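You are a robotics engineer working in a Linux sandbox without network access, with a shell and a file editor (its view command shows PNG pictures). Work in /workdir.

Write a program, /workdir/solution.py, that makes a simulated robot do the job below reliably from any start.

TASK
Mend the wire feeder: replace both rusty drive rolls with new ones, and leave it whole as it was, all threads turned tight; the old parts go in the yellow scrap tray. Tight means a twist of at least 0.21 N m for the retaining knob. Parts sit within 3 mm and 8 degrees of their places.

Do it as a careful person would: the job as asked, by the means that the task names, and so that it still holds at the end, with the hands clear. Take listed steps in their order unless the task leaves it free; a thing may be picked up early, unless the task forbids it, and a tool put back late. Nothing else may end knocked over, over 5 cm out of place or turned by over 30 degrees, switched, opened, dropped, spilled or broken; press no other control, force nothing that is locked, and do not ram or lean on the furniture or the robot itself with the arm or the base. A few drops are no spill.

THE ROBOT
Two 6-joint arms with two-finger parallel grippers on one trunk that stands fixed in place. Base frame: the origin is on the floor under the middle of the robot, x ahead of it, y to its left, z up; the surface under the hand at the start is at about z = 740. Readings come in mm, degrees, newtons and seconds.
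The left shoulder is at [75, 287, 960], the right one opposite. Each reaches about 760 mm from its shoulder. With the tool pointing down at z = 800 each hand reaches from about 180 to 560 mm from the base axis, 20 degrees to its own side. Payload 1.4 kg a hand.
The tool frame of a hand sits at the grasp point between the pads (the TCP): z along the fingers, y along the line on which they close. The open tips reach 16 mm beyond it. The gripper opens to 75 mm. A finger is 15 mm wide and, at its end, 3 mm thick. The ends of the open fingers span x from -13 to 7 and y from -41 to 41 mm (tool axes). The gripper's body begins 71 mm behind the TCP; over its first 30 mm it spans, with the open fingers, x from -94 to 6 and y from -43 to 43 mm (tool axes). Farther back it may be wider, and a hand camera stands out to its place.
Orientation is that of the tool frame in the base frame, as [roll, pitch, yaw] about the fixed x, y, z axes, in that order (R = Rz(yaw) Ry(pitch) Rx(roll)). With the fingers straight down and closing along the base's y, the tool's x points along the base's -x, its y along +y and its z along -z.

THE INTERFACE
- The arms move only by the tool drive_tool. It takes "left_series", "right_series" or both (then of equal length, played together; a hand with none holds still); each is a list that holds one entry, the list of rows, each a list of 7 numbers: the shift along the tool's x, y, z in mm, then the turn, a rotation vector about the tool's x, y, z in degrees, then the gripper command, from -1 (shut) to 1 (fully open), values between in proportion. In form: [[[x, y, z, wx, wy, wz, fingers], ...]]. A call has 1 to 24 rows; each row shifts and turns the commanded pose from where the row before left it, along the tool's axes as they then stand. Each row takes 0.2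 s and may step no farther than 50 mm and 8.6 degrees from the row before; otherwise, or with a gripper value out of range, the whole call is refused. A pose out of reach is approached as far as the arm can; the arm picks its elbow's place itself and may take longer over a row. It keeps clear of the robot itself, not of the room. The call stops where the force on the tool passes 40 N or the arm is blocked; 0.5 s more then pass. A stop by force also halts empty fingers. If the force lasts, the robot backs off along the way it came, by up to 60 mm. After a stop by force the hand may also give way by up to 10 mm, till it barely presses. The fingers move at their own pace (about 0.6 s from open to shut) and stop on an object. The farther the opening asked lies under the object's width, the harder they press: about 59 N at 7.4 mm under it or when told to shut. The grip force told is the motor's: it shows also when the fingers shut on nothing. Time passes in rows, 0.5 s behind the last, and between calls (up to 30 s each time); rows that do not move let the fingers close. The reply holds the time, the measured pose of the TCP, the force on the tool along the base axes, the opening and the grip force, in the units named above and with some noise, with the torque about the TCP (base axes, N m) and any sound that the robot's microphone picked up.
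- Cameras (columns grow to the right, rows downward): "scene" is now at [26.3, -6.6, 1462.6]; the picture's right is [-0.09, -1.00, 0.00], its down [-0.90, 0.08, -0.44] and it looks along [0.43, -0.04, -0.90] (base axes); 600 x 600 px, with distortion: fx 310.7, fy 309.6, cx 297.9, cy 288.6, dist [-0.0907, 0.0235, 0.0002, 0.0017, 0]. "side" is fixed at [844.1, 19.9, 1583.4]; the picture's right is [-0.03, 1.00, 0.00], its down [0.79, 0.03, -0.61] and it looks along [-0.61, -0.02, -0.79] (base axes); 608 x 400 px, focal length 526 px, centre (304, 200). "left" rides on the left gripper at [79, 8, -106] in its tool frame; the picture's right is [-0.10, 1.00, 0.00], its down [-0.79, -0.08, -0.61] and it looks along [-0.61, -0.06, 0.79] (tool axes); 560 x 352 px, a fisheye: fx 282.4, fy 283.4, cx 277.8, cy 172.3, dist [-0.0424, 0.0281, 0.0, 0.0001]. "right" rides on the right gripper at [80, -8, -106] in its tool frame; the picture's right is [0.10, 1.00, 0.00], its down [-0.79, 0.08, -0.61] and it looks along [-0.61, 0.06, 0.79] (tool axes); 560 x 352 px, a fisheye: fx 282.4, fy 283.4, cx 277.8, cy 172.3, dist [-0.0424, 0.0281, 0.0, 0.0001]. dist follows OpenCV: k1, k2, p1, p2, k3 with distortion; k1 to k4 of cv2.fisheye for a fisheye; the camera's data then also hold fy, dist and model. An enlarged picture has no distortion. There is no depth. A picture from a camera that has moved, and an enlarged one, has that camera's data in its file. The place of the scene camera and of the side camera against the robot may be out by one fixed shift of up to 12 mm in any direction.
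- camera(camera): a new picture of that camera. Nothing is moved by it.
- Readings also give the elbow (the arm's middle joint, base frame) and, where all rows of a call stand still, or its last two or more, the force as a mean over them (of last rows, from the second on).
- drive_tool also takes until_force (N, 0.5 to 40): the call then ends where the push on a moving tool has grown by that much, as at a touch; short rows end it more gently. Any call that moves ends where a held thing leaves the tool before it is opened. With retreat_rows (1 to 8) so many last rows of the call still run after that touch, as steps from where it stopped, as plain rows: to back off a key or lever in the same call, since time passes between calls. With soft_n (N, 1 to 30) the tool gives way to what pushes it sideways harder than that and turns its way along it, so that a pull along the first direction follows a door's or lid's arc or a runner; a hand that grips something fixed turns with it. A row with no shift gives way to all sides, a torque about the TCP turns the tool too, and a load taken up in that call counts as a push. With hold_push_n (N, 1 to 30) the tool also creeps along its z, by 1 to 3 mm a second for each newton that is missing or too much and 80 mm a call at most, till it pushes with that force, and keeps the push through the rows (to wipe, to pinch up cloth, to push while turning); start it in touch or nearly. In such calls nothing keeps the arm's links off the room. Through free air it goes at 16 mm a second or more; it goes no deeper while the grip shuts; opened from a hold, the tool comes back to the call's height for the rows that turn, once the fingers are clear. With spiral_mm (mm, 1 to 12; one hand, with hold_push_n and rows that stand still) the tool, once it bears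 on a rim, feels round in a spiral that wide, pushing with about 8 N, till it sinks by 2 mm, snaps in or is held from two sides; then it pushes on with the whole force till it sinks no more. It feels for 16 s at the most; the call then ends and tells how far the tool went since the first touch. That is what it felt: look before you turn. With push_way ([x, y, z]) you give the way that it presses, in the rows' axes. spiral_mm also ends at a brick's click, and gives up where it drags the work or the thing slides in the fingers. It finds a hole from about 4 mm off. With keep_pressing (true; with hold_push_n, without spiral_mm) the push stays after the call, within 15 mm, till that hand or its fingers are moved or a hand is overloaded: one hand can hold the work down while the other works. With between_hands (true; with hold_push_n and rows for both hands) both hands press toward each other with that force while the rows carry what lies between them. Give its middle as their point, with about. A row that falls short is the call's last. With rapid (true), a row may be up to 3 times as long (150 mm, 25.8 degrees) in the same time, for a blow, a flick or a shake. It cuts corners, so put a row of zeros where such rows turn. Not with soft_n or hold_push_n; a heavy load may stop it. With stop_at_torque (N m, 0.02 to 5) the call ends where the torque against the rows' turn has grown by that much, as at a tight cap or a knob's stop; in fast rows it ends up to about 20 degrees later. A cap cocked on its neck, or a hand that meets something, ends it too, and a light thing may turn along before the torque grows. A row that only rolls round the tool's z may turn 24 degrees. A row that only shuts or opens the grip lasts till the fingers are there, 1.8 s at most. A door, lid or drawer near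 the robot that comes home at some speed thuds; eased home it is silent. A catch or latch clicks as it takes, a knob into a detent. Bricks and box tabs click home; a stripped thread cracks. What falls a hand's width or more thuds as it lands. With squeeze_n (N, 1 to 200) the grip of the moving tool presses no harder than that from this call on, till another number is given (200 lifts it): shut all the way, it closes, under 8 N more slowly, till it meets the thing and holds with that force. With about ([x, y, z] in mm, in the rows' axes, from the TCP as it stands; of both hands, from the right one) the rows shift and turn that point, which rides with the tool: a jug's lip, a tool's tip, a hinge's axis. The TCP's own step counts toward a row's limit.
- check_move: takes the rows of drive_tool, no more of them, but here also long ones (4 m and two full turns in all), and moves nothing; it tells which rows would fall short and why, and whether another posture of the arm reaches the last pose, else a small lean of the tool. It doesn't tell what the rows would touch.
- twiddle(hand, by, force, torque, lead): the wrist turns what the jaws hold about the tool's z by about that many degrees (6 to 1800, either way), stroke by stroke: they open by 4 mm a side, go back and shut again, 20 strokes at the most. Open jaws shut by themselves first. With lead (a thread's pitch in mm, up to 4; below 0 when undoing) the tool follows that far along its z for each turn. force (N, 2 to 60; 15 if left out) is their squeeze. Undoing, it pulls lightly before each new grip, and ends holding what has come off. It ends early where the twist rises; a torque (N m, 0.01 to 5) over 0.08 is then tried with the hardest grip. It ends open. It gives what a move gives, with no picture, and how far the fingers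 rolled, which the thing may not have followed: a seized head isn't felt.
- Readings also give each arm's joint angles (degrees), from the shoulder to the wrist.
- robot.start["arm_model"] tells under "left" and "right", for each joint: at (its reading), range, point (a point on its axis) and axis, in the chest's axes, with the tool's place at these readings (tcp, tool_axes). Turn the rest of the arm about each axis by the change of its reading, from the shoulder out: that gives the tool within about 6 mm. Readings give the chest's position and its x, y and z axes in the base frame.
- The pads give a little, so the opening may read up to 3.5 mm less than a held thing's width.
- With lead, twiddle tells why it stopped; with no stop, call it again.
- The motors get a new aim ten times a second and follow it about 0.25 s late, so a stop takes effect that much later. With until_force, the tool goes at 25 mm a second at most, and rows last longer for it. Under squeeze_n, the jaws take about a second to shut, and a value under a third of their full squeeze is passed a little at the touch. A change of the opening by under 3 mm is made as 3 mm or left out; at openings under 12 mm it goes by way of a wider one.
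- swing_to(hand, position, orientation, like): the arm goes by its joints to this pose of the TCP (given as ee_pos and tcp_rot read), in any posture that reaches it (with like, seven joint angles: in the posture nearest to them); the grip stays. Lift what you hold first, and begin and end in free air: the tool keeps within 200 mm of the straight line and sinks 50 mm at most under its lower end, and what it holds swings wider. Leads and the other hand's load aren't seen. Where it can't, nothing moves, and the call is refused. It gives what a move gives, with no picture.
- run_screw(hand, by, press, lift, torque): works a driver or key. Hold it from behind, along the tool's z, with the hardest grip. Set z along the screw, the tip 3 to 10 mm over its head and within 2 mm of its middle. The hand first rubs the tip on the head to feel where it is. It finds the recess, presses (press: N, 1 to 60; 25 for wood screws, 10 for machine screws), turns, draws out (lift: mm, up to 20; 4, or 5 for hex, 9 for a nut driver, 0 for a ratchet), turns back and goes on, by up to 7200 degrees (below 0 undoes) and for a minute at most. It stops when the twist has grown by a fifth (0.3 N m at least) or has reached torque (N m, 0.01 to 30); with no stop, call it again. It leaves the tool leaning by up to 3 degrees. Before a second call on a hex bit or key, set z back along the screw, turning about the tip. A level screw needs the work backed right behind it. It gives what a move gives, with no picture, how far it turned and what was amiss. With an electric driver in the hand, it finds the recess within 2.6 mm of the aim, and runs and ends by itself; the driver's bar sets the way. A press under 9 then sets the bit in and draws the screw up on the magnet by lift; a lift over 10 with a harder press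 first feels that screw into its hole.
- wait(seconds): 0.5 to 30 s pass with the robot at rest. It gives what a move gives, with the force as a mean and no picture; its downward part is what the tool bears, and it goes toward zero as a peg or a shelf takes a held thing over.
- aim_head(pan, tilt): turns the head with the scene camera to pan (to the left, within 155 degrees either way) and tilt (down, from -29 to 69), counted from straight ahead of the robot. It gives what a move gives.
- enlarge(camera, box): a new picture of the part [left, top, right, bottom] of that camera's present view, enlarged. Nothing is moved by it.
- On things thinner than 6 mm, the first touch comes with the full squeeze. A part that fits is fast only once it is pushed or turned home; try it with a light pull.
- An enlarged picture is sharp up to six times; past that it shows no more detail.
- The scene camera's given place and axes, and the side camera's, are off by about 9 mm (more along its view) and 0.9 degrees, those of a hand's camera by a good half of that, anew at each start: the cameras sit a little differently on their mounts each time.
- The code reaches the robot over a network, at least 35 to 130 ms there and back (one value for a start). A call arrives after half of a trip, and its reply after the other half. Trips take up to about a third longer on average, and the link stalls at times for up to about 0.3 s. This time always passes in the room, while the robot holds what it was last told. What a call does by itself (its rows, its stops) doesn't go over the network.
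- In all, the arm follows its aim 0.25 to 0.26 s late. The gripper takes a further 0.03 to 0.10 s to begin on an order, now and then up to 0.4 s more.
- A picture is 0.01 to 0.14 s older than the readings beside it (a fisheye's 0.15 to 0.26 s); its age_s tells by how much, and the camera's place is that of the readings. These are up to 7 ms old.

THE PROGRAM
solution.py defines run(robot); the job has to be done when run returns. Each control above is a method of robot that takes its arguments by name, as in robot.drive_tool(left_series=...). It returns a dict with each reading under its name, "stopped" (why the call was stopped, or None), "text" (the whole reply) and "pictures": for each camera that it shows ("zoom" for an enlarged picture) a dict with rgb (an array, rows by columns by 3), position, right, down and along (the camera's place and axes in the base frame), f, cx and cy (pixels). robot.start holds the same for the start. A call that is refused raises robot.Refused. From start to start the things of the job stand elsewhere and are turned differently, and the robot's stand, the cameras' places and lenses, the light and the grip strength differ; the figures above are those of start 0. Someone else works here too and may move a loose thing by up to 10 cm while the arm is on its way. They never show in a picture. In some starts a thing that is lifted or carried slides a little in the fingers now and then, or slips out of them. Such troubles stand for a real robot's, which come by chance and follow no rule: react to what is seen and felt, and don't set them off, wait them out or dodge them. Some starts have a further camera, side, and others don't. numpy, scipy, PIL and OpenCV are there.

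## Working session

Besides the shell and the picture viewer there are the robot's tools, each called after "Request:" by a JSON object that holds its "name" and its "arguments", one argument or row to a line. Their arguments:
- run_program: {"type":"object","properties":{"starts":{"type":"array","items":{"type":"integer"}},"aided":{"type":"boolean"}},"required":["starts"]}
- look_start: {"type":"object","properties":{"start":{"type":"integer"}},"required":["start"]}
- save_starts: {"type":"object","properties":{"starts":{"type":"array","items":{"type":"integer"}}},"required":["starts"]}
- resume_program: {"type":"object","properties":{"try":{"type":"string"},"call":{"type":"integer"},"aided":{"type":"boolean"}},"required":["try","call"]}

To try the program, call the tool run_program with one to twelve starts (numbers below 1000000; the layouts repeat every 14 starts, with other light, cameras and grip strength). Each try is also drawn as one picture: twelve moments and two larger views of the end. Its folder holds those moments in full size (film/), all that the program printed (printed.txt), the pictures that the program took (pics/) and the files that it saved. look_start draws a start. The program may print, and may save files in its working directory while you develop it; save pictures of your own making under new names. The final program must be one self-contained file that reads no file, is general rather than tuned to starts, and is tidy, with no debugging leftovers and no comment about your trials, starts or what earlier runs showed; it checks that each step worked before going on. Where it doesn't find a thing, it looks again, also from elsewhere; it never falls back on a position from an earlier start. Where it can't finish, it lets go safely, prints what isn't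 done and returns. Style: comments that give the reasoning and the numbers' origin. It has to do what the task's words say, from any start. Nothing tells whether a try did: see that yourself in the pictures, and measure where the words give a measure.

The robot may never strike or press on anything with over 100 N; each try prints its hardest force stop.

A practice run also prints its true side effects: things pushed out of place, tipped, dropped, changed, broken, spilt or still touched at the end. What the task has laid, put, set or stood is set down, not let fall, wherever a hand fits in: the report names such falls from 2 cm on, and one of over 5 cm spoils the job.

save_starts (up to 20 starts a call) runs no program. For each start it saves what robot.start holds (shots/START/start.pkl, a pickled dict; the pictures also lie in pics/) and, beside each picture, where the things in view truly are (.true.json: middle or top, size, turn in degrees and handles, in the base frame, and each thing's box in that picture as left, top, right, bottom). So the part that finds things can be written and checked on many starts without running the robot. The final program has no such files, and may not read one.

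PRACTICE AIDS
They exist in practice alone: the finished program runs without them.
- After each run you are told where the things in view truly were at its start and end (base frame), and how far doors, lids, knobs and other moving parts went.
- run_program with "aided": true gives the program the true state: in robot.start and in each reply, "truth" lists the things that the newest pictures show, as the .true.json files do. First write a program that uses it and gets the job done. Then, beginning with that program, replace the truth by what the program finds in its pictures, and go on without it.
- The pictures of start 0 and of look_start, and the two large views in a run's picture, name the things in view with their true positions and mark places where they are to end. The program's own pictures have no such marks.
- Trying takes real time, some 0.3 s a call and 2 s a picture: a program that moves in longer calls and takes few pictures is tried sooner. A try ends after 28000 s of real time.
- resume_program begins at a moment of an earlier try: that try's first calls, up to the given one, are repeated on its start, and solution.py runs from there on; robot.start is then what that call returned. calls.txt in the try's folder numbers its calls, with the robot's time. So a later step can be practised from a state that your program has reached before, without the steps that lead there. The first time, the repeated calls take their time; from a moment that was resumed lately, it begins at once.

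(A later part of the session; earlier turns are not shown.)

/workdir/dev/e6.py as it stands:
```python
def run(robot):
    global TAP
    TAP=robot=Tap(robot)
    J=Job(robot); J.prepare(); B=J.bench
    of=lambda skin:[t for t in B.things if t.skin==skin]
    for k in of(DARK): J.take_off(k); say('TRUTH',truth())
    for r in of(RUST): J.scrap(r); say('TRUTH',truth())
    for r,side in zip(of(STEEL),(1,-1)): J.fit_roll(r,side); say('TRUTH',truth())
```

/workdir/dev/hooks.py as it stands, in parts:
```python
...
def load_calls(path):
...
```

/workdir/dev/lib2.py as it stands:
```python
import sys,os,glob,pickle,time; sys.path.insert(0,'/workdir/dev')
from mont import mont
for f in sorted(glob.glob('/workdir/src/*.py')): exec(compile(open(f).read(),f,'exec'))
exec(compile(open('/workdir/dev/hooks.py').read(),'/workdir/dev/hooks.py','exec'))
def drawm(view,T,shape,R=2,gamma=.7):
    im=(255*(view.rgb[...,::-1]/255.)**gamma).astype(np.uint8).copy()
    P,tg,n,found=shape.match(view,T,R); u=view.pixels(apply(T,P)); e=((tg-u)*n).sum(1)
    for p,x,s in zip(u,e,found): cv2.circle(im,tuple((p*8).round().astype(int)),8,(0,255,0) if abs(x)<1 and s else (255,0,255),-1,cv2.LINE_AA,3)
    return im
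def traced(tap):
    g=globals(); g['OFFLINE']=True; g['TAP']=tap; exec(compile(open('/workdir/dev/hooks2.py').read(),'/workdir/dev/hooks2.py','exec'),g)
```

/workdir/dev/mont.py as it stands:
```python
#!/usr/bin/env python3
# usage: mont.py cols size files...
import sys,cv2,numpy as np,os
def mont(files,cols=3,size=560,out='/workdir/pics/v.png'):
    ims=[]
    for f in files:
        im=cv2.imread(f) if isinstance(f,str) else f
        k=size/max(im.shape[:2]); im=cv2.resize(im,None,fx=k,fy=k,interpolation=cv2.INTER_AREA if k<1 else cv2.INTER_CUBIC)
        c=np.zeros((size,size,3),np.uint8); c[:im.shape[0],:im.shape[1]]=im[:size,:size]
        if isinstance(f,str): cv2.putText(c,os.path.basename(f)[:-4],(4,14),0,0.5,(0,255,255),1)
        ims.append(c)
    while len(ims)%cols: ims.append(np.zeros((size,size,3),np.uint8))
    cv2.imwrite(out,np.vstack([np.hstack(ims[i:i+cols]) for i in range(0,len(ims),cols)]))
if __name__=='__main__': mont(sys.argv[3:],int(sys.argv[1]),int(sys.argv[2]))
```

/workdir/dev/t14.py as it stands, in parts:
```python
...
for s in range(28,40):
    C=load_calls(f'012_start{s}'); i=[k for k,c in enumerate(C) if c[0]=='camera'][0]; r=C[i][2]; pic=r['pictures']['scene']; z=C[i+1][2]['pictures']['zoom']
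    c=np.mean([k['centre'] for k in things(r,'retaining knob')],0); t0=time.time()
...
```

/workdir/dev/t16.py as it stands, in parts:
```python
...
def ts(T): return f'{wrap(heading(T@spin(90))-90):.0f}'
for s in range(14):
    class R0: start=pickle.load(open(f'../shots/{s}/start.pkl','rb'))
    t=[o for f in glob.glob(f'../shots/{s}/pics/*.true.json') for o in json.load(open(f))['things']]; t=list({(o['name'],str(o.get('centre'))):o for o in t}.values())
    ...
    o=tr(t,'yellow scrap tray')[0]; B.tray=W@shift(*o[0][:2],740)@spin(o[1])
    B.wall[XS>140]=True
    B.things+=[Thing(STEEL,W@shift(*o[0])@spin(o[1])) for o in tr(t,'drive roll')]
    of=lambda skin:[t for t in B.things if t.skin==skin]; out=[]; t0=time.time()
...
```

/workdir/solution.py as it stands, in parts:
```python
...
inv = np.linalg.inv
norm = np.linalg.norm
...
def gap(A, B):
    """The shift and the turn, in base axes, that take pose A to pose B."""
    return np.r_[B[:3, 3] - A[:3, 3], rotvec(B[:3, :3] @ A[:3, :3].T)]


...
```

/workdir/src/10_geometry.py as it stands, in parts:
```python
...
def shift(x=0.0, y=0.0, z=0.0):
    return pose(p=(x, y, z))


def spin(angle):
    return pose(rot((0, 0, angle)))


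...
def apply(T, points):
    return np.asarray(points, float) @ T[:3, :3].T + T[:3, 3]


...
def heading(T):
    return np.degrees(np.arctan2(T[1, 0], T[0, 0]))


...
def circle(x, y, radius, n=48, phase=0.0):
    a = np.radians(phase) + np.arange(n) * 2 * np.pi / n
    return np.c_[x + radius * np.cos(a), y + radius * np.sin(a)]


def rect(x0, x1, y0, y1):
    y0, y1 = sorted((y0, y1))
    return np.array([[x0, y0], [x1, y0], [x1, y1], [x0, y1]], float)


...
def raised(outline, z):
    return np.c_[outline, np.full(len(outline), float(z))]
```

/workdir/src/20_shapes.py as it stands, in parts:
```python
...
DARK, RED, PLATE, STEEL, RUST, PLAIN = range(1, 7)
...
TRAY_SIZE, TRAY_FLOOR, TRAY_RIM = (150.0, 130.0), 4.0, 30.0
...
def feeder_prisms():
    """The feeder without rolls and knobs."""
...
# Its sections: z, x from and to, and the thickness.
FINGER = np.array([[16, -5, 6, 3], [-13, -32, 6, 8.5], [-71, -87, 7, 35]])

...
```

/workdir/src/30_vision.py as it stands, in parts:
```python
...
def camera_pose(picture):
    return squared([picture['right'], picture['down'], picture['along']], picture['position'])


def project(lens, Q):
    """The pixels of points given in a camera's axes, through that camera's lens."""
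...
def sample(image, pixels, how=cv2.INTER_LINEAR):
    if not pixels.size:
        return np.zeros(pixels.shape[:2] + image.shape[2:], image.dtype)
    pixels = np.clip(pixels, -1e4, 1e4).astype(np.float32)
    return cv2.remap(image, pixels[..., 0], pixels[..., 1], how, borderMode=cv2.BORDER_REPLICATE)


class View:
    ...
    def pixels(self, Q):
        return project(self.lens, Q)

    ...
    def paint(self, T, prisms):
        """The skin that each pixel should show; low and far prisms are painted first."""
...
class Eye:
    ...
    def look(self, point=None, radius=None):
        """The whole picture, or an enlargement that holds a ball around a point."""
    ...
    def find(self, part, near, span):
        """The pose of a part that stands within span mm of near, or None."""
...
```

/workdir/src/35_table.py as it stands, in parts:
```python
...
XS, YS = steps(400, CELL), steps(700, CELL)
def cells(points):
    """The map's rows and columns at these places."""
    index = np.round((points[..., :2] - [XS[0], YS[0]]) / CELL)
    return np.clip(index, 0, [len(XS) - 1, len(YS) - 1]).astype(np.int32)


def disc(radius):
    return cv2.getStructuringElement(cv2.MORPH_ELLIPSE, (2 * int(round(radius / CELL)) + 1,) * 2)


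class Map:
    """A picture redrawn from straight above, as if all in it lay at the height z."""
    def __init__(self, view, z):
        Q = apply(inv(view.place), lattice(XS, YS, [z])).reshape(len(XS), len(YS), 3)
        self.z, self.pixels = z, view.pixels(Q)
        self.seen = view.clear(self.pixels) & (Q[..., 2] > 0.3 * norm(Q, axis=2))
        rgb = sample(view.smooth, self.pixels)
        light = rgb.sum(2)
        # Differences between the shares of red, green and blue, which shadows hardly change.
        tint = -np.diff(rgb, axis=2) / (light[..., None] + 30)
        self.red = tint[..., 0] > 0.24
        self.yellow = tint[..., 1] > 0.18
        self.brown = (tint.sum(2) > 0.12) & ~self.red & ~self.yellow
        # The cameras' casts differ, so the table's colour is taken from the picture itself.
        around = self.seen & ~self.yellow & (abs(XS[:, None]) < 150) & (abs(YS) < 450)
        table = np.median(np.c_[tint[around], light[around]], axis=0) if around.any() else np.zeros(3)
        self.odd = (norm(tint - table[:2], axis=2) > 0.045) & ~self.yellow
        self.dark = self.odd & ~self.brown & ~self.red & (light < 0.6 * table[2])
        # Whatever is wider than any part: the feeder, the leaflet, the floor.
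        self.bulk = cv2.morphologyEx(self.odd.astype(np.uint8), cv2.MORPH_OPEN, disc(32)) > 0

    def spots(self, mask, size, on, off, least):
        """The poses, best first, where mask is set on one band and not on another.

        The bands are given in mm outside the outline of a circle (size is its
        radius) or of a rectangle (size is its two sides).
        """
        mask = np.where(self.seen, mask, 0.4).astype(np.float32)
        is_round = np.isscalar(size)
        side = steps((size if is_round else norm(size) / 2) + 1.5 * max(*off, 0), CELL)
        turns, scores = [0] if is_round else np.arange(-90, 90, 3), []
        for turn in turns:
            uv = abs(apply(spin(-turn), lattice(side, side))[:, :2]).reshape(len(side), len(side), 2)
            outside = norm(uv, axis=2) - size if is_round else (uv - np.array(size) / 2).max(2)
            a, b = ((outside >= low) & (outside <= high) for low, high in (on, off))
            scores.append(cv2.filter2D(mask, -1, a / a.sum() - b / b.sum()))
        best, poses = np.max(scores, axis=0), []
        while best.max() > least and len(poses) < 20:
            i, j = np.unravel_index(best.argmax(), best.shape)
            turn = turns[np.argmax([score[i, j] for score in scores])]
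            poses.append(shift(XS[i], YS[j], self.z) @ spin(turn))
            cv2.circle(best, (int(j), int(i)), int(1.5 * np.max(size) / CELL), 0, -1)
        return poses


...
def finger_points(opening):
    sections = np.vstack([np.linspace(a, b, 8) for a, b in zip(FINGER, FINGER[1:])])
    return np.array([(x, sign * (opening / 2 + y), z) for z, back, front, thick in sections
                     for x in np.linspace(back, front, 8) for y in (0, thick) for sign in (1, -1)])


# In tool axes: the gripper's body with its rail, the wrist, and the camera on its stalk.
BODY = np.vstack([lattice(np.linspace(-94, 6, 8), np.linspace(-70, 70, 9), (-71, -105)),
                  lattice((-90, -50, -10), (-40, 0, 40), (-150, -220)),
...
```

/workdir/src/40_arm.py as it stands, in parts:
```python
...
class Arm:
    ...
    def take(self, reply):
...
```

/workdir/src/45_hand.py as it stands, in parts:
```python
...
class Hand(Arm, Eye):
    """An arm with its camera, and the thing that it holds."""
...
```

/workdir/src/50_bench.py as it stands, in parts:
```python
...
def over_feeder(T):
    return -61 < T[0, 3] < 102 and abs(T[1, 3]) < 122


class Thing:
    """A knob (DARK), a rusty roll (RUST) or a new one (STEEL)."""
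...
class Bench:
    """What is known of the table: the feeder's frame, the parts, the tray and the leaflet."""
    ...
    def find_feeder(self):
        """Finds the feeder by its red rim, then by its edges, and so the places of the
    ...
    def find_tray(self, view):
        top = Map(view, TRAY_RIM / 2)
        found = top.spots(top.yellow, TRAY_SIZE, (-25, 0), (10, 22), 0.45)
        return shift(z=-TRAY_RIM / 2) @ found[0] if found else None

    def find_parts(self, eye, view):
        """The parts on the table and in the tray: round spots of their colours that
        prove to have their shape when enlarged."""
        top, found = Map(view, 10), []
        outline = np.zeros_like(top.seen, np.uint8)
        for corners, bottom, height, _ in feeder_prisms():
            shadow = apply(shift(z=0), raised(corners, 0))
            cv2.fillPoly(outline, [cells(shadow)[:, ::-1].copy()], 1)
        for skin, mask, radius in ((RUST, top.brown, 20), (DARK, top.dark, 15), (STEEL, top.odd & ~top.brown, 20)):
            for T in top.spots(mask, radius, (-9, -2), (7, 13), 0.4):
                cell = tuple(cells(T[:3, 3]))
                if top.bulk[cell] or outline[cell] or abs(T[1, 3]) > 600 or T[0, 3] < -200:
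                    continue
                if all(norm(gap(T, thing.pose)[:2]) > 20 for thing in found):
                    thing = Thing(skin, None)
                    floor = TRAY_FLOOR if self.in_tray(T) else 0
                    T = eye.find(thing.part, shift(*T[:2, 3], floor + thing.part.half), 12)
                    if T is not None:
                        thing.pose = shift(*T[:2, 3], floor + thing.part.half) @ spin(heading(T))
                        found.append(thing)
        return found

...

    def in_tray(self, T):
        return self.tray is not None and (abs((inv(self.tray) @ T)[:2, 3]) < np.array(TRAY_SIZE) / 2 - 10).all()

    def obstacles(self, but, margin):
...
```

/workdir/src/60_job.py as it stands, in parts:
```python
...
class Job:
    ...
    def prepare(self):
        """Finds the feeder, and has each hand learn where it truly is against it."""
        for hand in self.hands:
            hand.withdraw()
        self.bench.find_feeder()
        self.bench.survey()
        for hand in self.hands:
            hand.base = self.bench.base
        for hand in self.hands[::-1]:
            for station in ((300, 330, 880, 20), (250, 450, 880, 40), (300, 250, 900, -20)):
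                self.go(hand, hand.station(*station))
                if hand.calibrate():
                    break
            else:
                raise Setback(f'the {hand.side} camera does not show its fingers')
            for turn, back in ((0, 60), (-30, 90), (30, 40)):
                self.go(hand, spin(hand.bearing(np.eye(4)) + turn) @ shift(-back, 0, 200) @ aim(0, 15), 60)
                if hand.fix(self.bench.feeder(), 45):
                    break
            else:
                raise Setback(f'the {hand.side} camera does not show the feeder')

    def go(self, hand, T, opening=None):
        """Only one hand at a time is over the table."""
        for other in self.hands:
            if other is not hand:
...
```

```bash
cd /workdir; python3 - <<'EOF'
s=open('src/50_bench.py').read()
a=s.index("    def find_parts("); b=s.index("    def in_tray(")
s=s[:a]+'''    def find_wall(self, view):
        """All that is big and not in front of the shafts, but for the feeder, counts as the leaflet."""
        top = Map(view, 0)
        rest = top.odd & ~top.covered(feeder_prisms(), 8) & (XS[:, None] > 0)
        return cv2.morphologyEx(rest.astype(np.uint8), cv2.MORPH_OPEN, disc(32)) > 0

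    def find_parts(self, eye, view):
        """The parts on the table and in the tray: round spots of their colours that
        prove to have their shape when enlarged."""
        top, found = Map(view, 10), []
        taken = top.bulk | top.covered(feeder_prisms(), 0) | (XS[:, None] < -200) | (abs(YS) > 600)
        for skin, mask, radius in ((RUST, top.brown, 20), (DARK, top.dark, 15), (STEEL, top.odd & ~top.brown, 20)):
            for T in top.spots(mask, radius, (-9, -2), (7, 13), 0.4):
                if not taken[tuple(cells(T[:3, 3]))] and all(norm(gap(T, t.pose)[:2]) > 20 for t in found):
                    thing = Thing(skin, None)
                    z = (TRAY_FLOOR if self.in_tray(T) else 0) + thing.part.half
                    T = eye.find(thing.part, shift(*T[:2, 3], z), 12)
                    if T is not None:
                        thing.pose = shift(*T[:2, 3], z) @ spin(heading(T))
                        found.append(thing)
        return found

    def survey(self):
        """Takes stock with the scene camera, while the arms are out of its way."""
        view = self.head.look()
        self.tray, self.wall = self.find_tray(view), self.find_wall(view)
        self.things = [thing for thing in self.things if over_feeder(thing.pose)] + self.find_parts(self.head, view)

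'''+s[b:]
open('src/50_bench.py','w').write(s)
s=open('src/35_table.py').read()
s=s.replace("self.z, self.pixels = z, view.pixels(Q)","self.view, self.z, self.pixels = view, z, view.pixels(Q)")
s=s.replace("    def spots(",'''    def covered(self, prisms, margin):
        """Where these prisms are in the picture, with a margin."""
        skins = sample(self.view.paint(inv(self.view.place), prisms), self.pixels, cv2.INTER_NEAREST)
        return cv2.dilate(skins, disc(margin)) > 0

    def spots(''')
open('src/35_table.py','w').write(s)
s=open('dev/t16.py').read()
s=s.replace("    B.wall[XS>140]=True\n","""    if s<12:
        C=load_calls(f'012_start{s+28}'); i=[k for k,c in enumerate(C) if c[0]=='camera'][0]; pic=C[i][2]['pictures']['scene']
        class R1:
            start=C[0][2]; aim_head=lambda **k:0; camera=lambda **k:C[i][2]; enlarge=lambda **k:C[i+1][2]
        B1=Bench(R1); B1.find_feeder(); v=B1.head.look(); B.wall=B1.find_wall(v); cand=[]
        B1.head.find=lambda p,T,s:cand.append((p.name,T[:2,3].tolist())); B1.find_parts(B1.head,v); print('    ',cand)
        ims.append(np.dstack([Map(v,0).odd*120,B.wall*200,B.obstacles(None,4).near]).clip(0,255).astype(np.uint8)[::-1,::-1])
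""").replace("for s in range(14):","ims=[]\nfor s in range(14):")
s+="cv2.imwrite('../pics/v.png',cv2.resize(np.vstack([np.hstack(ims[i:i+3]) for i in range(0,12,3)]),None,fx=.6,fy=.6,interpolation=cv2.INTER_AREA))\n"
open('dev/t16.py','w').write(s)
EOF
cd dev; python3 t16.py
```

```text
     [('roll', [-112.0, -6.0]), ('roll', [-82.0, 218.0])]
0 l t10 -22>-22 | r t10 22>22 | r t10 75>24 | r t10 60>9 | l t10 -26>-30 | r t10 93>45 | l t10 -22>-22 | r t10 22>22 0.2
     [('roll', [-112.0, 322.0]), ('roll', [54.0, 192.0])]
1 l t10 -22>-22 | r t10 22>22 | r t10 75>-10 | r t10 30>5 | l t10 21>-45 | l t10 -20>0 | l t10 -22>-22 | r t10 22>22 0.2
     [('knob', [-16.0, -146.0]), ('knob', [-62.0, -136.0]), ('roll', [-106.0, 274.0]), ('roll', [28.0, 150.0])]
2 l t10 -22>-22 | r t10 22>22 | r t20 0>19 | r t10 30>-11 | l t30 -82>-45 m2 | l t20 -4>0 | l t10 -22>-22 | r t10 22>22 3.5
     [('roll', [4.0, 202.0]), ('roll', [-106.0, -36.0])]
3 l t10 -22>-22 | r t10 22>22 | r t20 75>3 | r t10 30>18 | l t10 3>-30 | r t10 154>45 | l t10 -22>-22 | r t10 22>22 2.8
     [('roll', [52.0, 280.0]), ('roll', [28.0, 168.0])]
4 l t10 -22>-22 | l t10 -22>22 | l t25 -15>-57 | r t20 30>-12 | l t10 -86>0 | l t10 -19>0 | l t10 -22>-22 | l t10 22>-22 6.4
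     [('roll', [-86.0, 214.0]), ('roll', [100.0, 318.0])]
5 l t10 -22>-22 | r t10 22>22 | r t10 75>16 | r t10 30>31 | l t10 -2>-30 | l t10 -5>-90 | l t10 -22>-22 | r t10 22>22 0.1
     [('roll', [-126.0, -44.0]), ('roll', [98.0, 338.0])]
6 l t10 -22>-22 | l t10 -22>22 | l t10 -15>-58 | r t15 60>17 | l t10 -40>-45 | l t0 94>15 | l t10 -22>-22 | l t10 22>-22 1.4
     [('roll', [-110.0, 164.0]), ('roll', [-104.0, 280.0])]
7 l t10 -68>-68 | r t10 22>22 | r t10 0>-2 | r t10 45>43 | l t10 -91>-75 | l t10 -68>-105 | l t10 -68>-68 | r t10 22>22 0.1
     [('roll', [-120.0, 90.0]), ('roll', [66.0, 158.0])]
8 l t10 -22>-22 | r t10 22>22 | r t10 75>-11 | r t10 30>4 | l t20 -86>-15 | FAIL | l t10 -22>-22 | r t10 22>22 0.3
     [('roll', [-98.0, 282.0]), ('roll', [40.0, 174.0])]
9 l t10 -22>-22 | l t10 -22>-112 | r t10 90>67 | r t10 30>67 | l t10 36>-15 | l t10 68>-90 | l t10 -22>-22 | l t10 -112>-22 0.2
     [('roll', [-120.0, 242.0]), ('roll', [52.0, 234.0])]
10 l t10 -22>-22 | l t10 -22>22 | l t10 -30>-48 | r t10 45>27 | l t10 10>-30 | l t10 49>0 | l t10 -22>-22 | l t10 22>-22 1.0
     [('roll', [-112.0, 264.0]), ('roll', [-22.0, 212.0])]
11 r t10 22>-22 | r t10 22>22 | r t10 75>-31 | r t10 30>-16 | l t15 -40>-30 | r t15 64>0 | r t10 -22>22 | r t10 22>22 0.6
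12 l t10 -22>-22 | r t10 22>22 | r t10 -15>-20 | r t10 15>10 | l t10 -3>-45 | l t10 92>-90 | l t10 -22>-22 | r t10 22>22 0.2
13 r t10 22>-22 | r t10 22>22 | r t10 -15>-13 | r t10 30>-28 | l t15 -17>-60 | r t10 45>30 | r t10 -22>22 | r t10 22>22 0.3
```

View /workdir/pics/v.png

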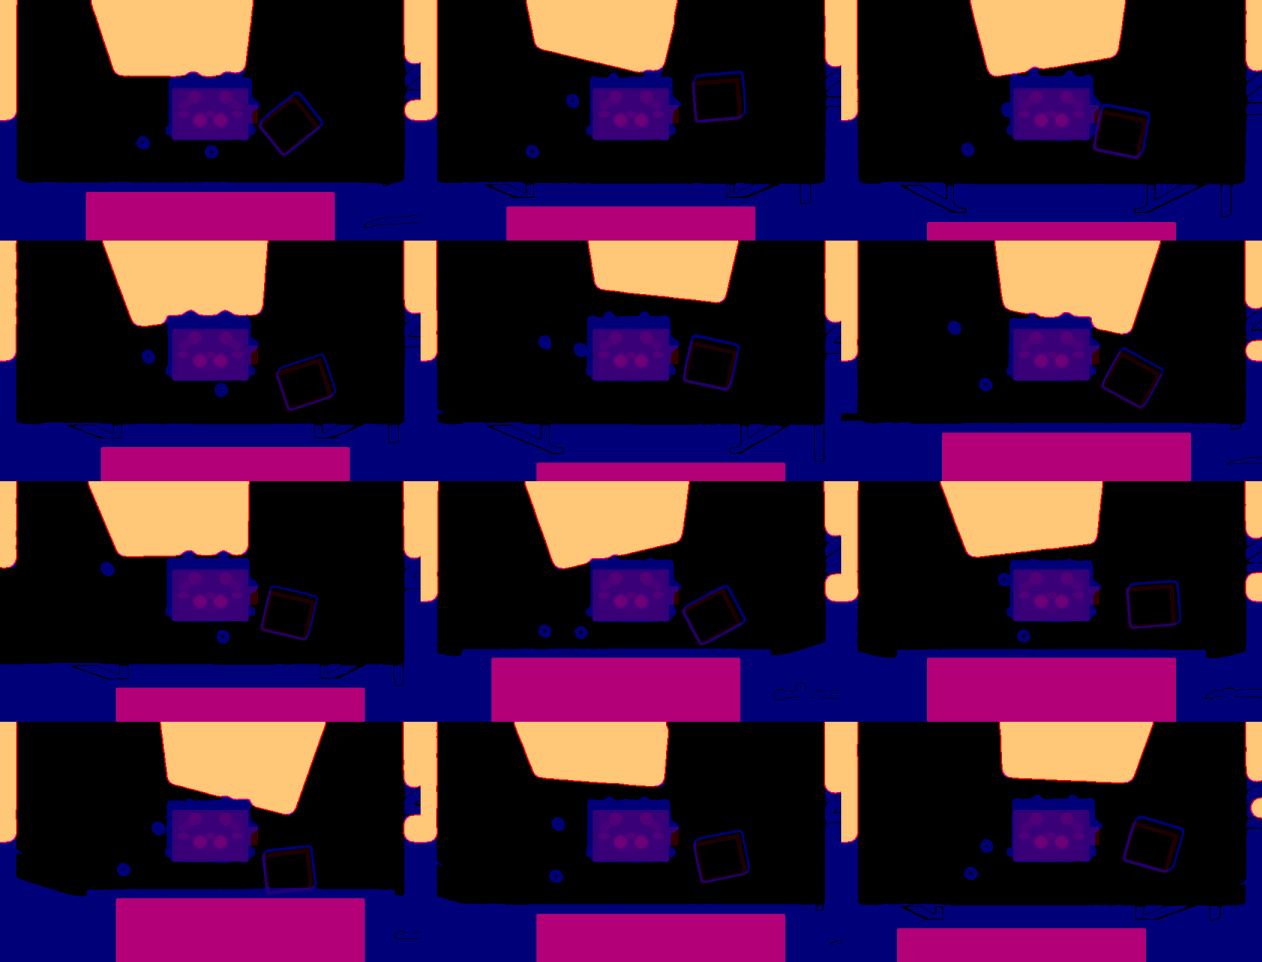

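```bash
cd /workdir/dev; cat > t15.py <<'EOF'
from lib2 import *
ims=[]
for s in range(31,40):
    C=load_calls(f'012_start{s}')
    for n,kw,r in C:
        if 'left_ee_pos' in r: last=r
        if n=='enlarge' and kw['camera']=='side':
            class R0: start=C[0][2]
            h=Hand(R0,'left'); h.take(last); p=r['pictures']['zoom']; im=(255*(p['rgb'][...,::-1]/255.)**.5).astype(np.uint8).copy()
            T=inv(camera_pose(p))@h.reading
            for z,y,c in((-62,h.width/2+28,(0,0,255)),(-85,43,(0,255,0))):
                u=project(p,apply(T,raised(rect(-94,6,-y,y),z))); cv2.polylines(im,[u.round().astype(np.int32)],True,c,1)
            for g in(1,-1): cv2.circle(im,tuple(project(p,apply(T,[0,g*h.width/2,16])).round().astype(int)),2,(255,0,0),-1)
            cv2.putText(im,f'{s} w{h.width}',(5,20),0,.6,(0,0,255),1); ims.append(im[:,60:-60])
print(len(ims)); ims=[cv2.resize(i,(440,360)) for i in ims][:12]; cv2.imwrite('../pics/v.png',np.vstack([np.hstack(ims[i:i+4]) for i in range(0,len(ims)-3,4)]))
EOF
python3 t15.py
```

```text
18
```

View /workdir/pics/v.png

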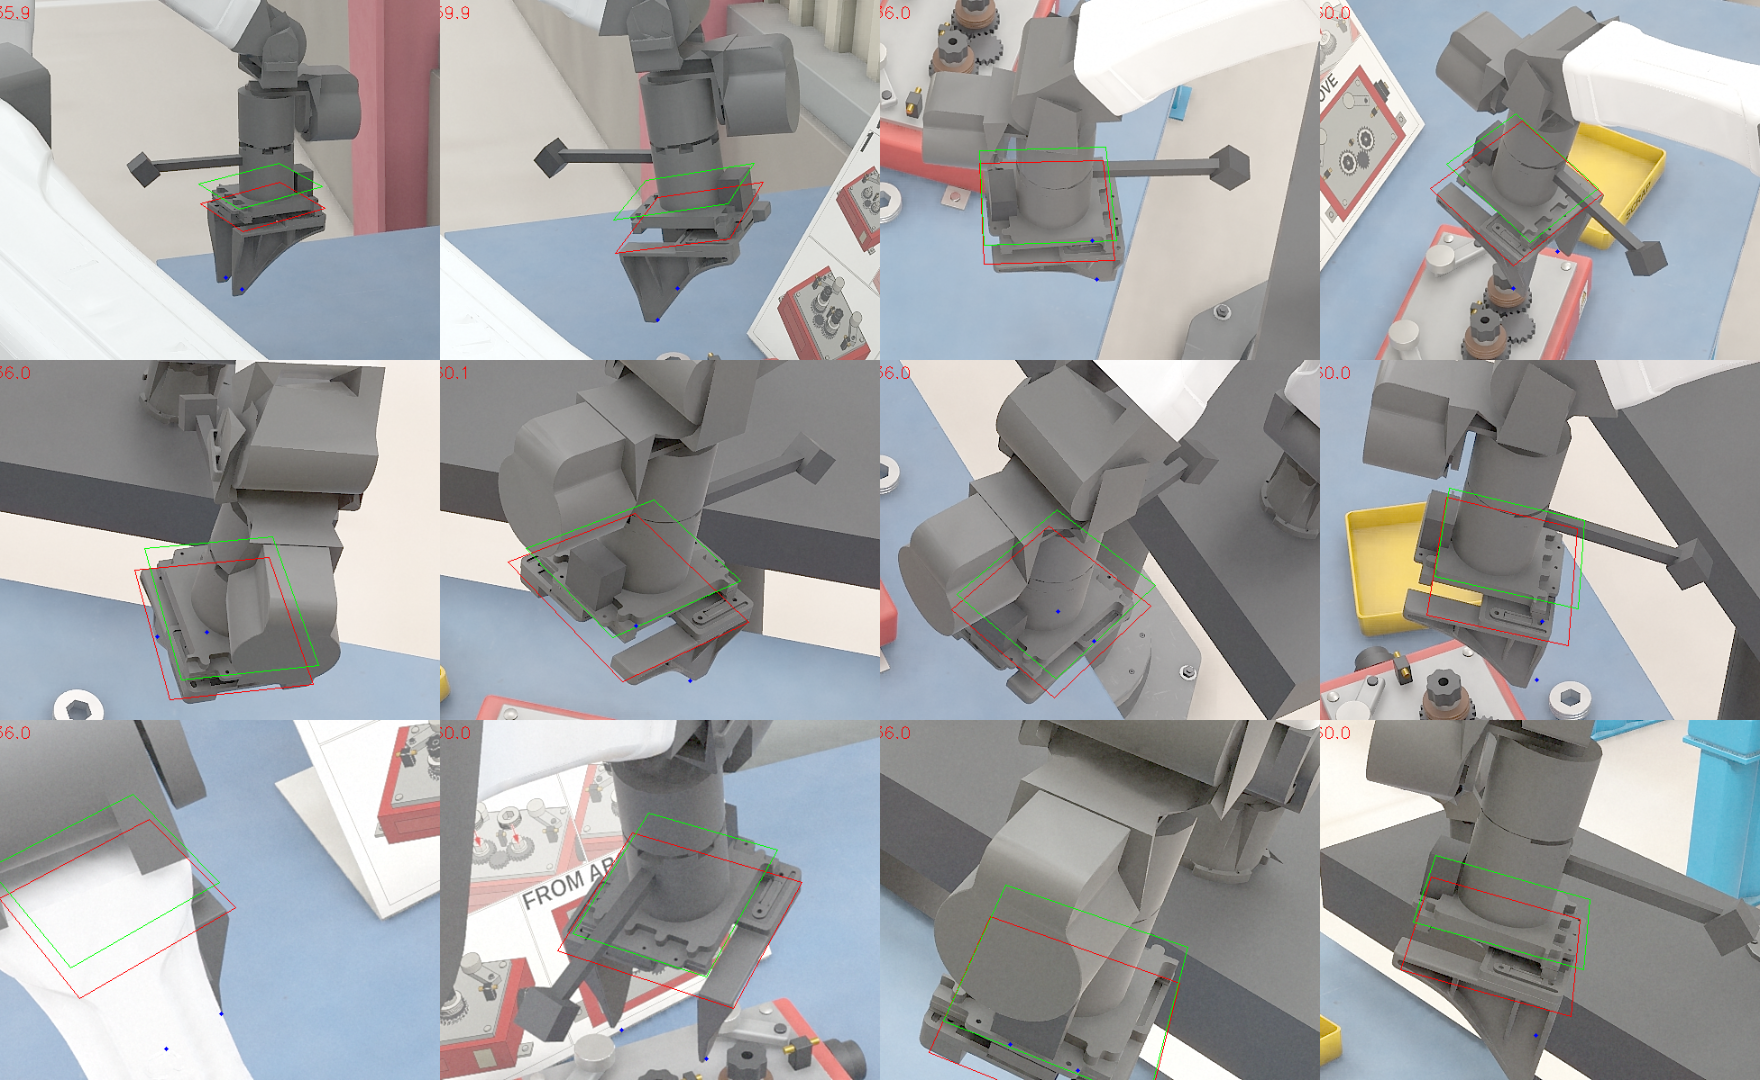

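```bash
cd /workdir; python3 - <<'EOF'
s=open('src/35_table.py').read()
s=s.replace("np.linspace(-70, 70, 9)","np.linspace(-43, 43, 7)").replace("the gripper's body with its rail, the wrist","the gripper's body as the task gives it, the wrist")
s=s.replace("np.linspace(a, b, 8) for a, b in zip(FINGER, FINGER[1:])","np.linspace(a, b, 6) for a, b in zip(FINGER, FINGER[1:])")
open('src/35_table.py','w').write(s)
s=open('src/20_shapes.py').read()
s=s.replace("[-13, -32, 6, 8.5], [-71, -87, 7, 35]])","[-13, -32, 6, 8.5], [-44, -62, 6, 21], [-57, -94, 7, 28]])")
open('src/20_shapes.py','w').write(s)
s=open('src/60_job.py').read()
s=s.replace("""does not show the feeder')

    def go(""","""does not show the feeder')
        # The hands tell better than the scene camera where the robot's platform is.
        self.bench.base = shift(*np.mean([hand.errors[6:] for hand in self.hands], axis=0)) @ self.bench.base

    def go(""")
open('src/60_job.py','w').write(s)
EOF
cd dev; python3 t16.py | grep -v '^  '; ./mk.sh dev/hooks2.py dev/e6.py
```

```text
0 l t10 -22>-22 | r t10 22>22 | r t10 75>24 | r t10 60>9 | l t10 -26>-30 | r t10 93>45 | l t10 -22>-22 | r t10 22>22 0.2
1 l t10 -22>-22 | r t10 22>22 | r t10 75>-10 | r t10 30>5 | l t10 21>-45 | l t10 -20>0 | l t10 -22>-22 | r t10 22>22 0.2
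2 l t10 -22>-22 | r t10 22>22 | r t20 0>19 | r t10 30>-11 | l t30 -82>-45 m2 | l t20 -4>0 | l t10 -22>-22 | r t10 22>22 3.8
3 l t10 -22>-22 | r t10 22>22 | r t20 75>3 | r t10 30>18 | l t10 3>-30 | r t10 154>45 | l t10 -22>-22 | r t10 22>22 3.1
4 l t10 -22>-22 | l t10 -22>22 | l t25 -15>-57 | r t20 45>3 | l t10 94>0 | l t10 -19>0 | l t10 -22>-22 | l t10 22>-22 6.5
5 l t10 -22>-22 | r t10 22>22 | r t10 75>16 | r t10 30>31 | l t10 -2>-30 | l t10 -5>-90 | l t10 -22>-22 | r t10 22>22 0.2
6 l t10 -22>-22 | l t10 -22>22 | l t10 -15>-58 | r t15 60>17 | l t10 -40>-45 | l t10 34>15 | l t10 -22>-22 | l t10 22>-22 1.4
7 l t10 -68>-68 | r t10 22>22 | r t10 0>-2 | r t10 45>43 | l t10 -76>-60 | l t10 -68>-105 | l t10 -68>-68 | r t10 22>22 0.1
8 l t10 -22>-22 | r t10 22>22 | r t10 75>-11 | r t10 30>4 | l t10 79>-30 | l t10 -73>-75 | l t10 -22>-22 | r t10 22>22 0.1
9 l t10 -22>-22 | l t10 -22>-112 | r t10 90>67 | r t10 30>67 | l t10 6>-45 | l t10 68>-90 | l t10 -22>-22 | l t10 -112>-22 0.2
10 l t10 -22>-22 | l t10 -22>22 | l t10 -30>-48 | r t10 45>27 | l t10 10>-30 | l t10 49>0 | l t10 -22>-22 | l t10 22>-22 0.9
11 r t10 22>-22 | r t10 22>22 | r t10 90>-16 | r t10 30>-16 | l t15 -40>-30 | r t15 64>0 | r t10 -22>22 | r t10 22>22 0.6
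12 l t10 -22>-22 | r t10 22>22 | r t10 -15>-20 | r t10 15>10 | l t10 -3>-45 | l t10 92>-90 | l t10 -22>-22 | r t10 22>22 0.1
13 r t10 22>-22 | r t10 22>22 | r t10 -15>-13 | r t10 30>-28 | l t15 -17>-60 | r t10 45>30 | r t10 -22>22 | r t10 22>22 0.3
1378 lines
```

Request:
{"name": "run_program", "arguments": {
  "starts": [9],
  "aided": true
}}

```text
start 9: the program crashed; ended at 253 s after 128 calls; force stops 0; side effects: feeder leaflet is still touched; picture: runs/013_start9/film.png
truly, at the start (base frame, mm): drive roll middle [387.0, 270.0, 746.0], turned 171.0 degrees; drive roll middle [251.0, 384.0, 746.0], turned 38.0 degrees; retaining knob middle [345.0, 134.0, 835.0], turned -90.0 degrees; retaining knob middle [345.0, 66.0, 835.0], turned -90.0 degrees; rusty drive roll middle [345.0, 134.0, 817.0], turned -90.0 degrees; rusty drive roll middle [345.0, 66.0, 817.0], turned -90.0 degrees; feeder scrap top [246.0, -158.0, 744.0], turned -83.0 degrees; yellow scrap tray middle [246.0, -158.0, 755.0], turned -83.0 degrees; wire feeder leaflet middle [582.0, 7.0, 873.0], turned -105.0 degrees
truly, at the end (base frame, mm): drive roll middle [387.0, 270.0, 746.0], turned 171.0 degrees; drive roll middle [251.0, 384.0, 746.0], turned 38.0 degrees; retaining knob middle [311.0, 173.0, 810.0], turned -180.0 degrees; retaining knob middle [311.0, 28.0, 810.0], turned 90.0 degrees; rusty drive roll middle [345.0, 134.0, 817.0], turned -90.0 degrees; rusty drive roll middle [345.0, 66.0, 817.0], turned -90.0 degrees; feeder scrap top [246.0, -158.0, 744.0], turned -83.0 degrees; wire feeder leaflet middle [450.0, 396.0, 904.0], turned -89.0 degrees; yellow scrap tray middle [246.0, -158.0, 755.0], turned -83.0 degrees
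   [119] STOP stopped in row 24 (right hand): the arm was blocked (hand on something outside); the commanded pose is now the measured one
   [120] STOP stopped in row 7 (right hand): the arm was blocked (hand on something outside); the commanded pose is now the measured one
   [121] STOP stopped in row 6 (right hand): the arm was blocked (hand on something outside); the commanded pose is now the measured one
   [122] STOP stopped in row 6 (right hand): the arm was blocked (hand on something outside); the commanded pose is now the measured one
   [123] STOP stopped in row 6 (right hand): the arm was blocked (hand on something outside); the commanded pose is now the measured one
   [124] STOP stopped in row 6 (right hand): the arm was blocked (hand on something outside); the commanded pose is now the measured one
   [125] STOP stopped in row 6 (right hand): the arm was blocked (hand on something outside); the commanded pose is now the measured one
   [126] STOP stopped in row 6 (right hand): the arm was blocked (hand on something outside); the commanded pose is now the measured one
   [127] STOP stopped in row 6 (right hand): the arm was blocked (hand on something outside); the commanded pose is now the measured one
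Traceback (most recent call last):
  File "solution.py", line 1377, in run
    for r in of(RUST): J.scrap(r); say('TRUTH',truth())
                       ~~~~~~~^^^
  File "solution.py", line 1241, in scrap
    plan = self.pick(roll, self.tray_places(roll))
  File "solution.py", line 1175, in pick
    hand.clasp(thing, plan.start)
    ~~~~~~~~~~^^^^^^^^^^^^^^^^^^^
  File "solution.py", line 919, in clasp
    self.check()
    ~~~~~~~~~~^^
  File "solution.py", line 924, in check
    raise Setback(f'the {self.held.name} is not in the {self.side} hand')
<run_path>.Setback: the rusty roll is not in the right hand
```

```bash
cd /workdir; cut -c1-230 runs/013_start9/log.txt | awk 'NR<=26 || NR>72'
```

```text
[1 3s] l travel [198.4 541.2 218.9] yaw50 t0 miss[ 2. -1.  1.  0. -0. -0.] w75.0
[2 7s] r travel [ 199.5 -538.5  219.7] yaw-50 t0 miss[ 1. -2.  0. -0. -0.  0.] w75.0
[5 8s]  find_feeder feeder at [339.3  96.2 740. ] h0.3 l0.0 [('s', 0.91)] (3 calls)
[6 8s]  find_tray [ -96. -260.    0.] h-84.0 l0.0
[7 8s] s find roll near [-98. 282.   6.] -> [-94.6 284.3   6.4] h7.7 l0.8 [('s', 0.59)]
[8 8s] s find roll near [ 40. 174.   6.] -> [ 39.5 169.2   9.7] h21.7 l0.7 [('s', 0.64)]
[8 8s]  survey tray [ -96. -260.    0.] h-84.0 l0.0 rusty roll [ 0. 34. 77.] h0.0 l0.0; knob [ 0. 34. 95.] h0.0 l0.0; rusty roll [  0. -34.  77.] h0.0 l0.0; knob [  0. -34.  95.] h0.0 l0.0; new roll [-94.6 284.3   6. ] h7.7 l0.0; 
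[9 15s] r travel [ -40.  -425.1  141.7] yaw-20 t1 miss[-1. -1. -2. -0.  1. -0.] w75.0
[13 17s] r calibrate True [('f', 1.0)] (4 calls)
[14 22s] r travel [-37.5 -46.7 199.9] yaw55 t15 miss[ 3. -2.  0. -0. -0. -0.] w60.0
[15 22s] r fix True [-7.4 -1.7 -4.  -0.3 -1.8  1.9] [('f', 0.91), ('s', 0.92)]
[17 29s] r travel [-142.8 -636.2  220.1] yaw-51 t0 miss[ 1.  1. -0.  0.  0.  0.] w60.0 (2 calls)
[18 32s] l travel [-36.1 232.  140.2] yaw20 t0 miss[-2.  2. -0.  0.  0.  0.] w75.0
[22 35s] l calibrate True [('f', 1.0)] (4 calls)
[23 38s] l travel [-49.   35.9 199. ] yaw-37 t15 miss[ 1. -0.  1.  0. -0.  0.] w60.0
[24 38s] l fix True [-6.5 -7.1  0.8 -0.2 -2.3 -3.7] [('f', 0.16), ('s', 0.88)]
[24 38s]  __init__ knob left m4 sweep90 from [ -4.   35.7 106.8] yaw-22 t10 to [-37.   73.7  81.5] yaw-22 t10
[25 41s] l travel [ -4.6  35.9 140.7] yaw-22 t10 miss[ 1. -0.  1. -0. -0. -0.] w63.1
[26 41s] l fix True [-1.   0.3  0.6 -0.2  0.2 -0.3] [('f', 0.97)]
[27 41s] l find knob near [ 0. 34. 95.] -> [-0.2 33.9 95.1] h-44.8 l0.5 [('s', 0.74)]
[28 42s] l play 4 {'rapid': True} True [  1.2  37.2 140.4] yaw-112 t10 lag[-0.1 -1.2 -0.7 -0.2  0.3 -0.5] F[-1.6  0.8 -0.5] Tz0.0 w63.1
[29 43s] l move True miss[-1.2 -0.3  0.9] [  2.8  38.3 125.9] yaw-112 t10 lag[-2.8  1.4 -4.   0.3  0.5  0.1] F[0.2 0.  0.4] Tz0.05 w39.0
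[29 43s] l settle True [-1.2 -0.3  0.9 -0.1 -0.1  0.2]
[30 45s] l move True miss[ 0.5 -0.4  1.1] [  1.2  38.4 105.8] yaw-113 t10 lag[-2.3  0.5 -3.7  0.4  0.7  0.5] F[-0.4  0.9  1.2] Tz-0.02 w39.0
[32 46s] l settle True [ 0.5  0.4  0.6 -0.1 -0.1  0.3] (2 calls)
[33 49s] l play 9 {'rapid': True} True [ -2.7  30.1 107.1] yaw68 t10 lag[ 4.   0.7 14.9  0.3 -0.8  0.1] F[-2.3  0.  -9.4] Tz-0.07 w26.4 held [-1.1 34.1 95.3] h45.5 l0.3
[77 143s] l play 9 {'rapid': True} True [ -2.3 -36.7 110.8] yaw68 t10 lag[ 3.  -1.  12.2 -0.2 -0.8  0.1] F[-3.7  2.9 -7.5] Tz-0.03 w26.2 held [ -0.8 -32.7  99. ] h45.6 l0.5
[78 145s] l play 9 {'rapid': True} True [  1.5 -29.7 108.6] yaw-112 t10 lag[-0.6 -2.7 -0.5 -0.2  0.2 -0.5] F[-0.6  0.7  0.6] Tz0.01 w39.3 held [ -0.2 -33.8  96.8] h-134.8 l0.2
[79 148s] l play 9 {'rapid': True} True [ -2.2 -36.4 109.9] yaw68 t10 lag[ 2.9 -1.4 13.7 -0.1 -0.7  0.1] F[-1.2 -0.1 -6.6] Tz-0.04 w26.4 held [ -0.7 -32.4  98.1] h45.5 l0.4
[80 150s] l play 9 {'rapid': True} True [  1.3 -29.8 110.3] yaw-112 t10 lag[-0.4 -2.6 -1.  -0.1  0.  -0.4] F[-0.6 -0.2  0. ] Tz0.01 w39.3 held [ -0.4 -33.9  98.5] h-134.9 l0.2
[81 153s] l play 9 {'rapid': True} True [ -2.8 -36.9 111.1] yaw68 t10 lag[ 3.4 -0.8 13.  -0.3 -0.6  0.3] F[-2.   2.6 -8.1] Tz-0.05 w26.4 held [ -1.3 -32.9  99.3] h45.4 l0.4
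[82 156s] l play 9 {'rapid': True} True [  1.9 -30.3 110.6] yaw-112 t10 lag[-0.7 -2.3 -0.7 -0.1  0.1 -0.6] F[-2.   1.5 -0.5] Tz-0.02 w39.3 held [  0.2 -34.4  98.8] h-134.7 l0.1
[83 158s] l play 9 {'rapid': True} True [ -2.5 -36.3 111.7] yaw68 t10 lag[ 3.1 -1.4 13.  -0.5 -0.8  0.4] F[-1.9  1.1 -8.2] Tz-0.04 w26.4 held [ -1.  -32.2  99.9] h45.3 l0.6
[84 161s] l play 9 {'rapid': True} True [  2.2 -29.8 111.7] yaw-112 t10 lag[-1.1 -2.5 -1.1  0.   0.1 -0.5] F[ 0.3 -0.2  0.4] Tz0.0 w39.3 held [  0.5 -33.9  99.9] h-134.9 l0.2
[85 163s] l play 9 {'rapid': True} True [ -2.3 -36.7 112.5] yaw68 t10 lag[ 2.9 -1.  12.9 -0.2 -0.6  0.3] F[-2.  -1.4 -6.8] Tz-0.02 w26.4 held [ -0.8 -32.7 100.7] h45.4 l0.4
[86 166s] l play 9 {'rapid': True} True [  1.1 -29.4 110.6] yaw-112 t10 lag[-0.3 -3.   0.4 -0.2  0.3 -0.5] F[-0.7  0.8  0. ] Tz0.02 w39.3 held [ -0.5 -33.5  98.8] h-134.8 l0.1
[87 169s] l play 9 {'rapid': True} True [ -2.4 -36.4 112.2] yaw68 t10 lag[ 3.  -1.4 13.8 -0.1 -0.7  0.2] F[-4.5  2.1 -5.5] Tz0.01 w26.4 held [ -0.9 -32.4 100.4] h45.4 l0.4
[88 171s] l play 9 {'rapid': True} True [  0.8 -30.7 112.4] yaw-112 t10 lag[ 0.2 -2.1  0.2 -0.3  0.3 -0.6] F[-0.7  0.3  0.4] Tz0.0 w39.3 held [ -0.8 -34.7 100.6] h-134.7 l0.2
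[89 174s] l play 9 {'rapid': True} True [ -2.8 -36.4 113.2] yaw68 t10 lag[ 3.3 -1.3 13.3 -0.5 -0.6  0.2] F[-1.3  0.7 -7.7] Tz-0.04 w26.4 held [ -1.3 -32.3 101.4] h45.5 l0.5
[90 176s] l play 9 {'rapid': True} True [  1.1 -30.6 113.3] yaw-112 t10 lag[ 0.3 -1.7  0.1 -0.   0.1 -0.5] F[0.3 0.  1. ] Tz0.0 w39.3 held [ -0.5 -34.7 101.5] h-134.8 l0.2
[91 179s] l play 9 {'rapid': True} True [ -1.5 -35.  114.5] yaw68 t10 lag[ 2.  -2.7 12.6 -0.3 -0.7  0.4] F[-3.3  1.2 -6.9] Tz-0.06 w26.4 held [  0.  -30.9 102.7] h45.3 l0.5
[92 182s] l play 9 {'rapid': True} True [  2.  -29.1 113.8] yaw-112 t10 lag[-0.1 -2.8  0.1 -0.1  0.1 -0.6] F[-1.   1.7  0.2] Tz0.02 w39.3 held [  0.3 -33.2 102. ] h-134.8 l0.1
[93 184s] l play 9 {'rapid': True} True [  0.5 -37.5 122.7] yaw68 t10 lag[ 0.  -0.2  5.  -0.2 -0.4  0.1] F[-0.1 -0.5  0.1] Tz0.0 w26.4 held [  2.  -33.4 110.9] h45.6 l0.2
[94 186s] l move True miss[ 0.8 -0.5  2.2] [ -0.4 -37.  136.6] yaw68 t10 lag[ 2.5 -1.7  7.6 -0.7 -0.9  0.1] F[-0.6 -0.3 -0.7] Tz-0.01 w26.4 held [  1.2 -32.9 124.8] h45.6 l0.5
[96 192s] l travel [-31.4 -68.8 115.8] yaw-113 t10 miss[ 0.  1.  1. -0. -0.  0.] w26.4 (2 calls)
[97 192s] l fix True [ 1.2  1.1 -0.8  0.1  0.2  0.1] [('f', 0.87)]
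[98 192s] l measure True load [-3.6 -0.  12.3] carried [-32.5 -72.9 103.5] h-134.3 l0.5 [('s', 0.62)]
[99 194s] l move True miss[-0.4 -1.   0.6] [-30.3 -65.8  88.5] yaw-113 t10 lag[-2.   1.1 -4.6  0.4  0.5 -0.2] F[-0.4  0.6  0.8] Tz0.0 w26.4 held [-32.6 -71.   77.1] h-135.0 l0.2
[100 196s] l move True miss[ 0.6 -0.2 -7.5] [-31.3 -66.6  81.7] yaw-113 t10 lag[ -2.1   1.7 -12.8   0.2   0.7  -0. ] F[-0.6  0.9  6.8] Tz0.07 w26.4 held [-33.6 -71.8  70.2] h-134.9 l0.3
[102 198s] l grip [-31.  -66.3  82.2] yaw-113 t10 lag[-0.3 -0.3 -0.5  0.  -0.  -0. ] F[ 0.1 -0.5 -1.1] Tz0.02 w39.3 held [-33.3 -71.5  70.7] h-134.9 l0.3
[103 199s] l move True miss[-0.1 -0.9  0.5] [-31.2 -65.7 116.2] yaw-113 t10 lag[ 1.2 -2.8  5.8 -0.6 -0.6  0. ] F[-0.5 -0.8 -1. ] Tz0.0 w39.3
TRUTH drive roll [387.0, 270.0, 746.0] y171.0 t0; drive roll [251.0, 384.0, 746.0] y38.0 t0; retaining knob [311.0, 173.0, 810.0] y-180.0 t0; retaining knob [311.0, 28.0, 810.0] y90.0 t0; rusty drive roll [345.0, 134.0, 817.0] y-9
[103 199s]  __init__ rusty roll right m4 sweep90 from [-0.  30.6 88.8] yaw90 t10 to [ -94.2 -292.9   21.8] yaw66 t10
[105 205s] l travel [-138.6  441.5  218.6] yaw50 t0 miss[ 1.  3.  1.  0. -0. -0.] w39.3 (2 calls)
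[107 214s] r travel [ 46.3  43.9 199.4] yaw86 t25 miss[-46. -13. -76. -10.  14.   2.] w68.4 (2 calls)
[108 214s] r fix True [ 7.4 -2.   3.2  0.1  0.2 -0.4] [('f', 0.24), ('s', 0.9)]
[109 214s] r find roll near [ 0. 34. 77.] -> [ 0.  34.  76.7] h60.1 l0.3 [('s', 0.72)]
[110 216s] r move True miss[-64.3 -14.  -93.1] [ 64.3  44.7 201.6] yaw85 t27 lag[-67.2 -15.8 -95.2 -10.8  18.1   2.7] F[-0.2 -6.8 17.9] Tz-0.09 w66.9
[118 222s] r settle False [-64.3 -17.1 -92.7 -10.   18.6   2.6] (8 calls)
[119 228s] r move False miss[-109.   -15.8 -125.2] [109.   46.5 213.7] yaw82 t36 lag[0. 0. 0. 0. 0. 0.] F[ 4.   0.7 -1.4] Tz-0.08 w61.6
[127 247s] r settle False [ -73.3  -39.7 -118.6  -14.6   25.3    0.8] (8 calls)
[128 253s] r grip [ 74.3  70.2 207.5] yaw86 t35 lag[-0.9  0.1 -0.4 -0.1 -0.   0. ] F[ 4.3 -0.8 -2.6] Tz-0.01 w65.2 held [ 0.9 34.1 77.1] h60.1 l0.3
```

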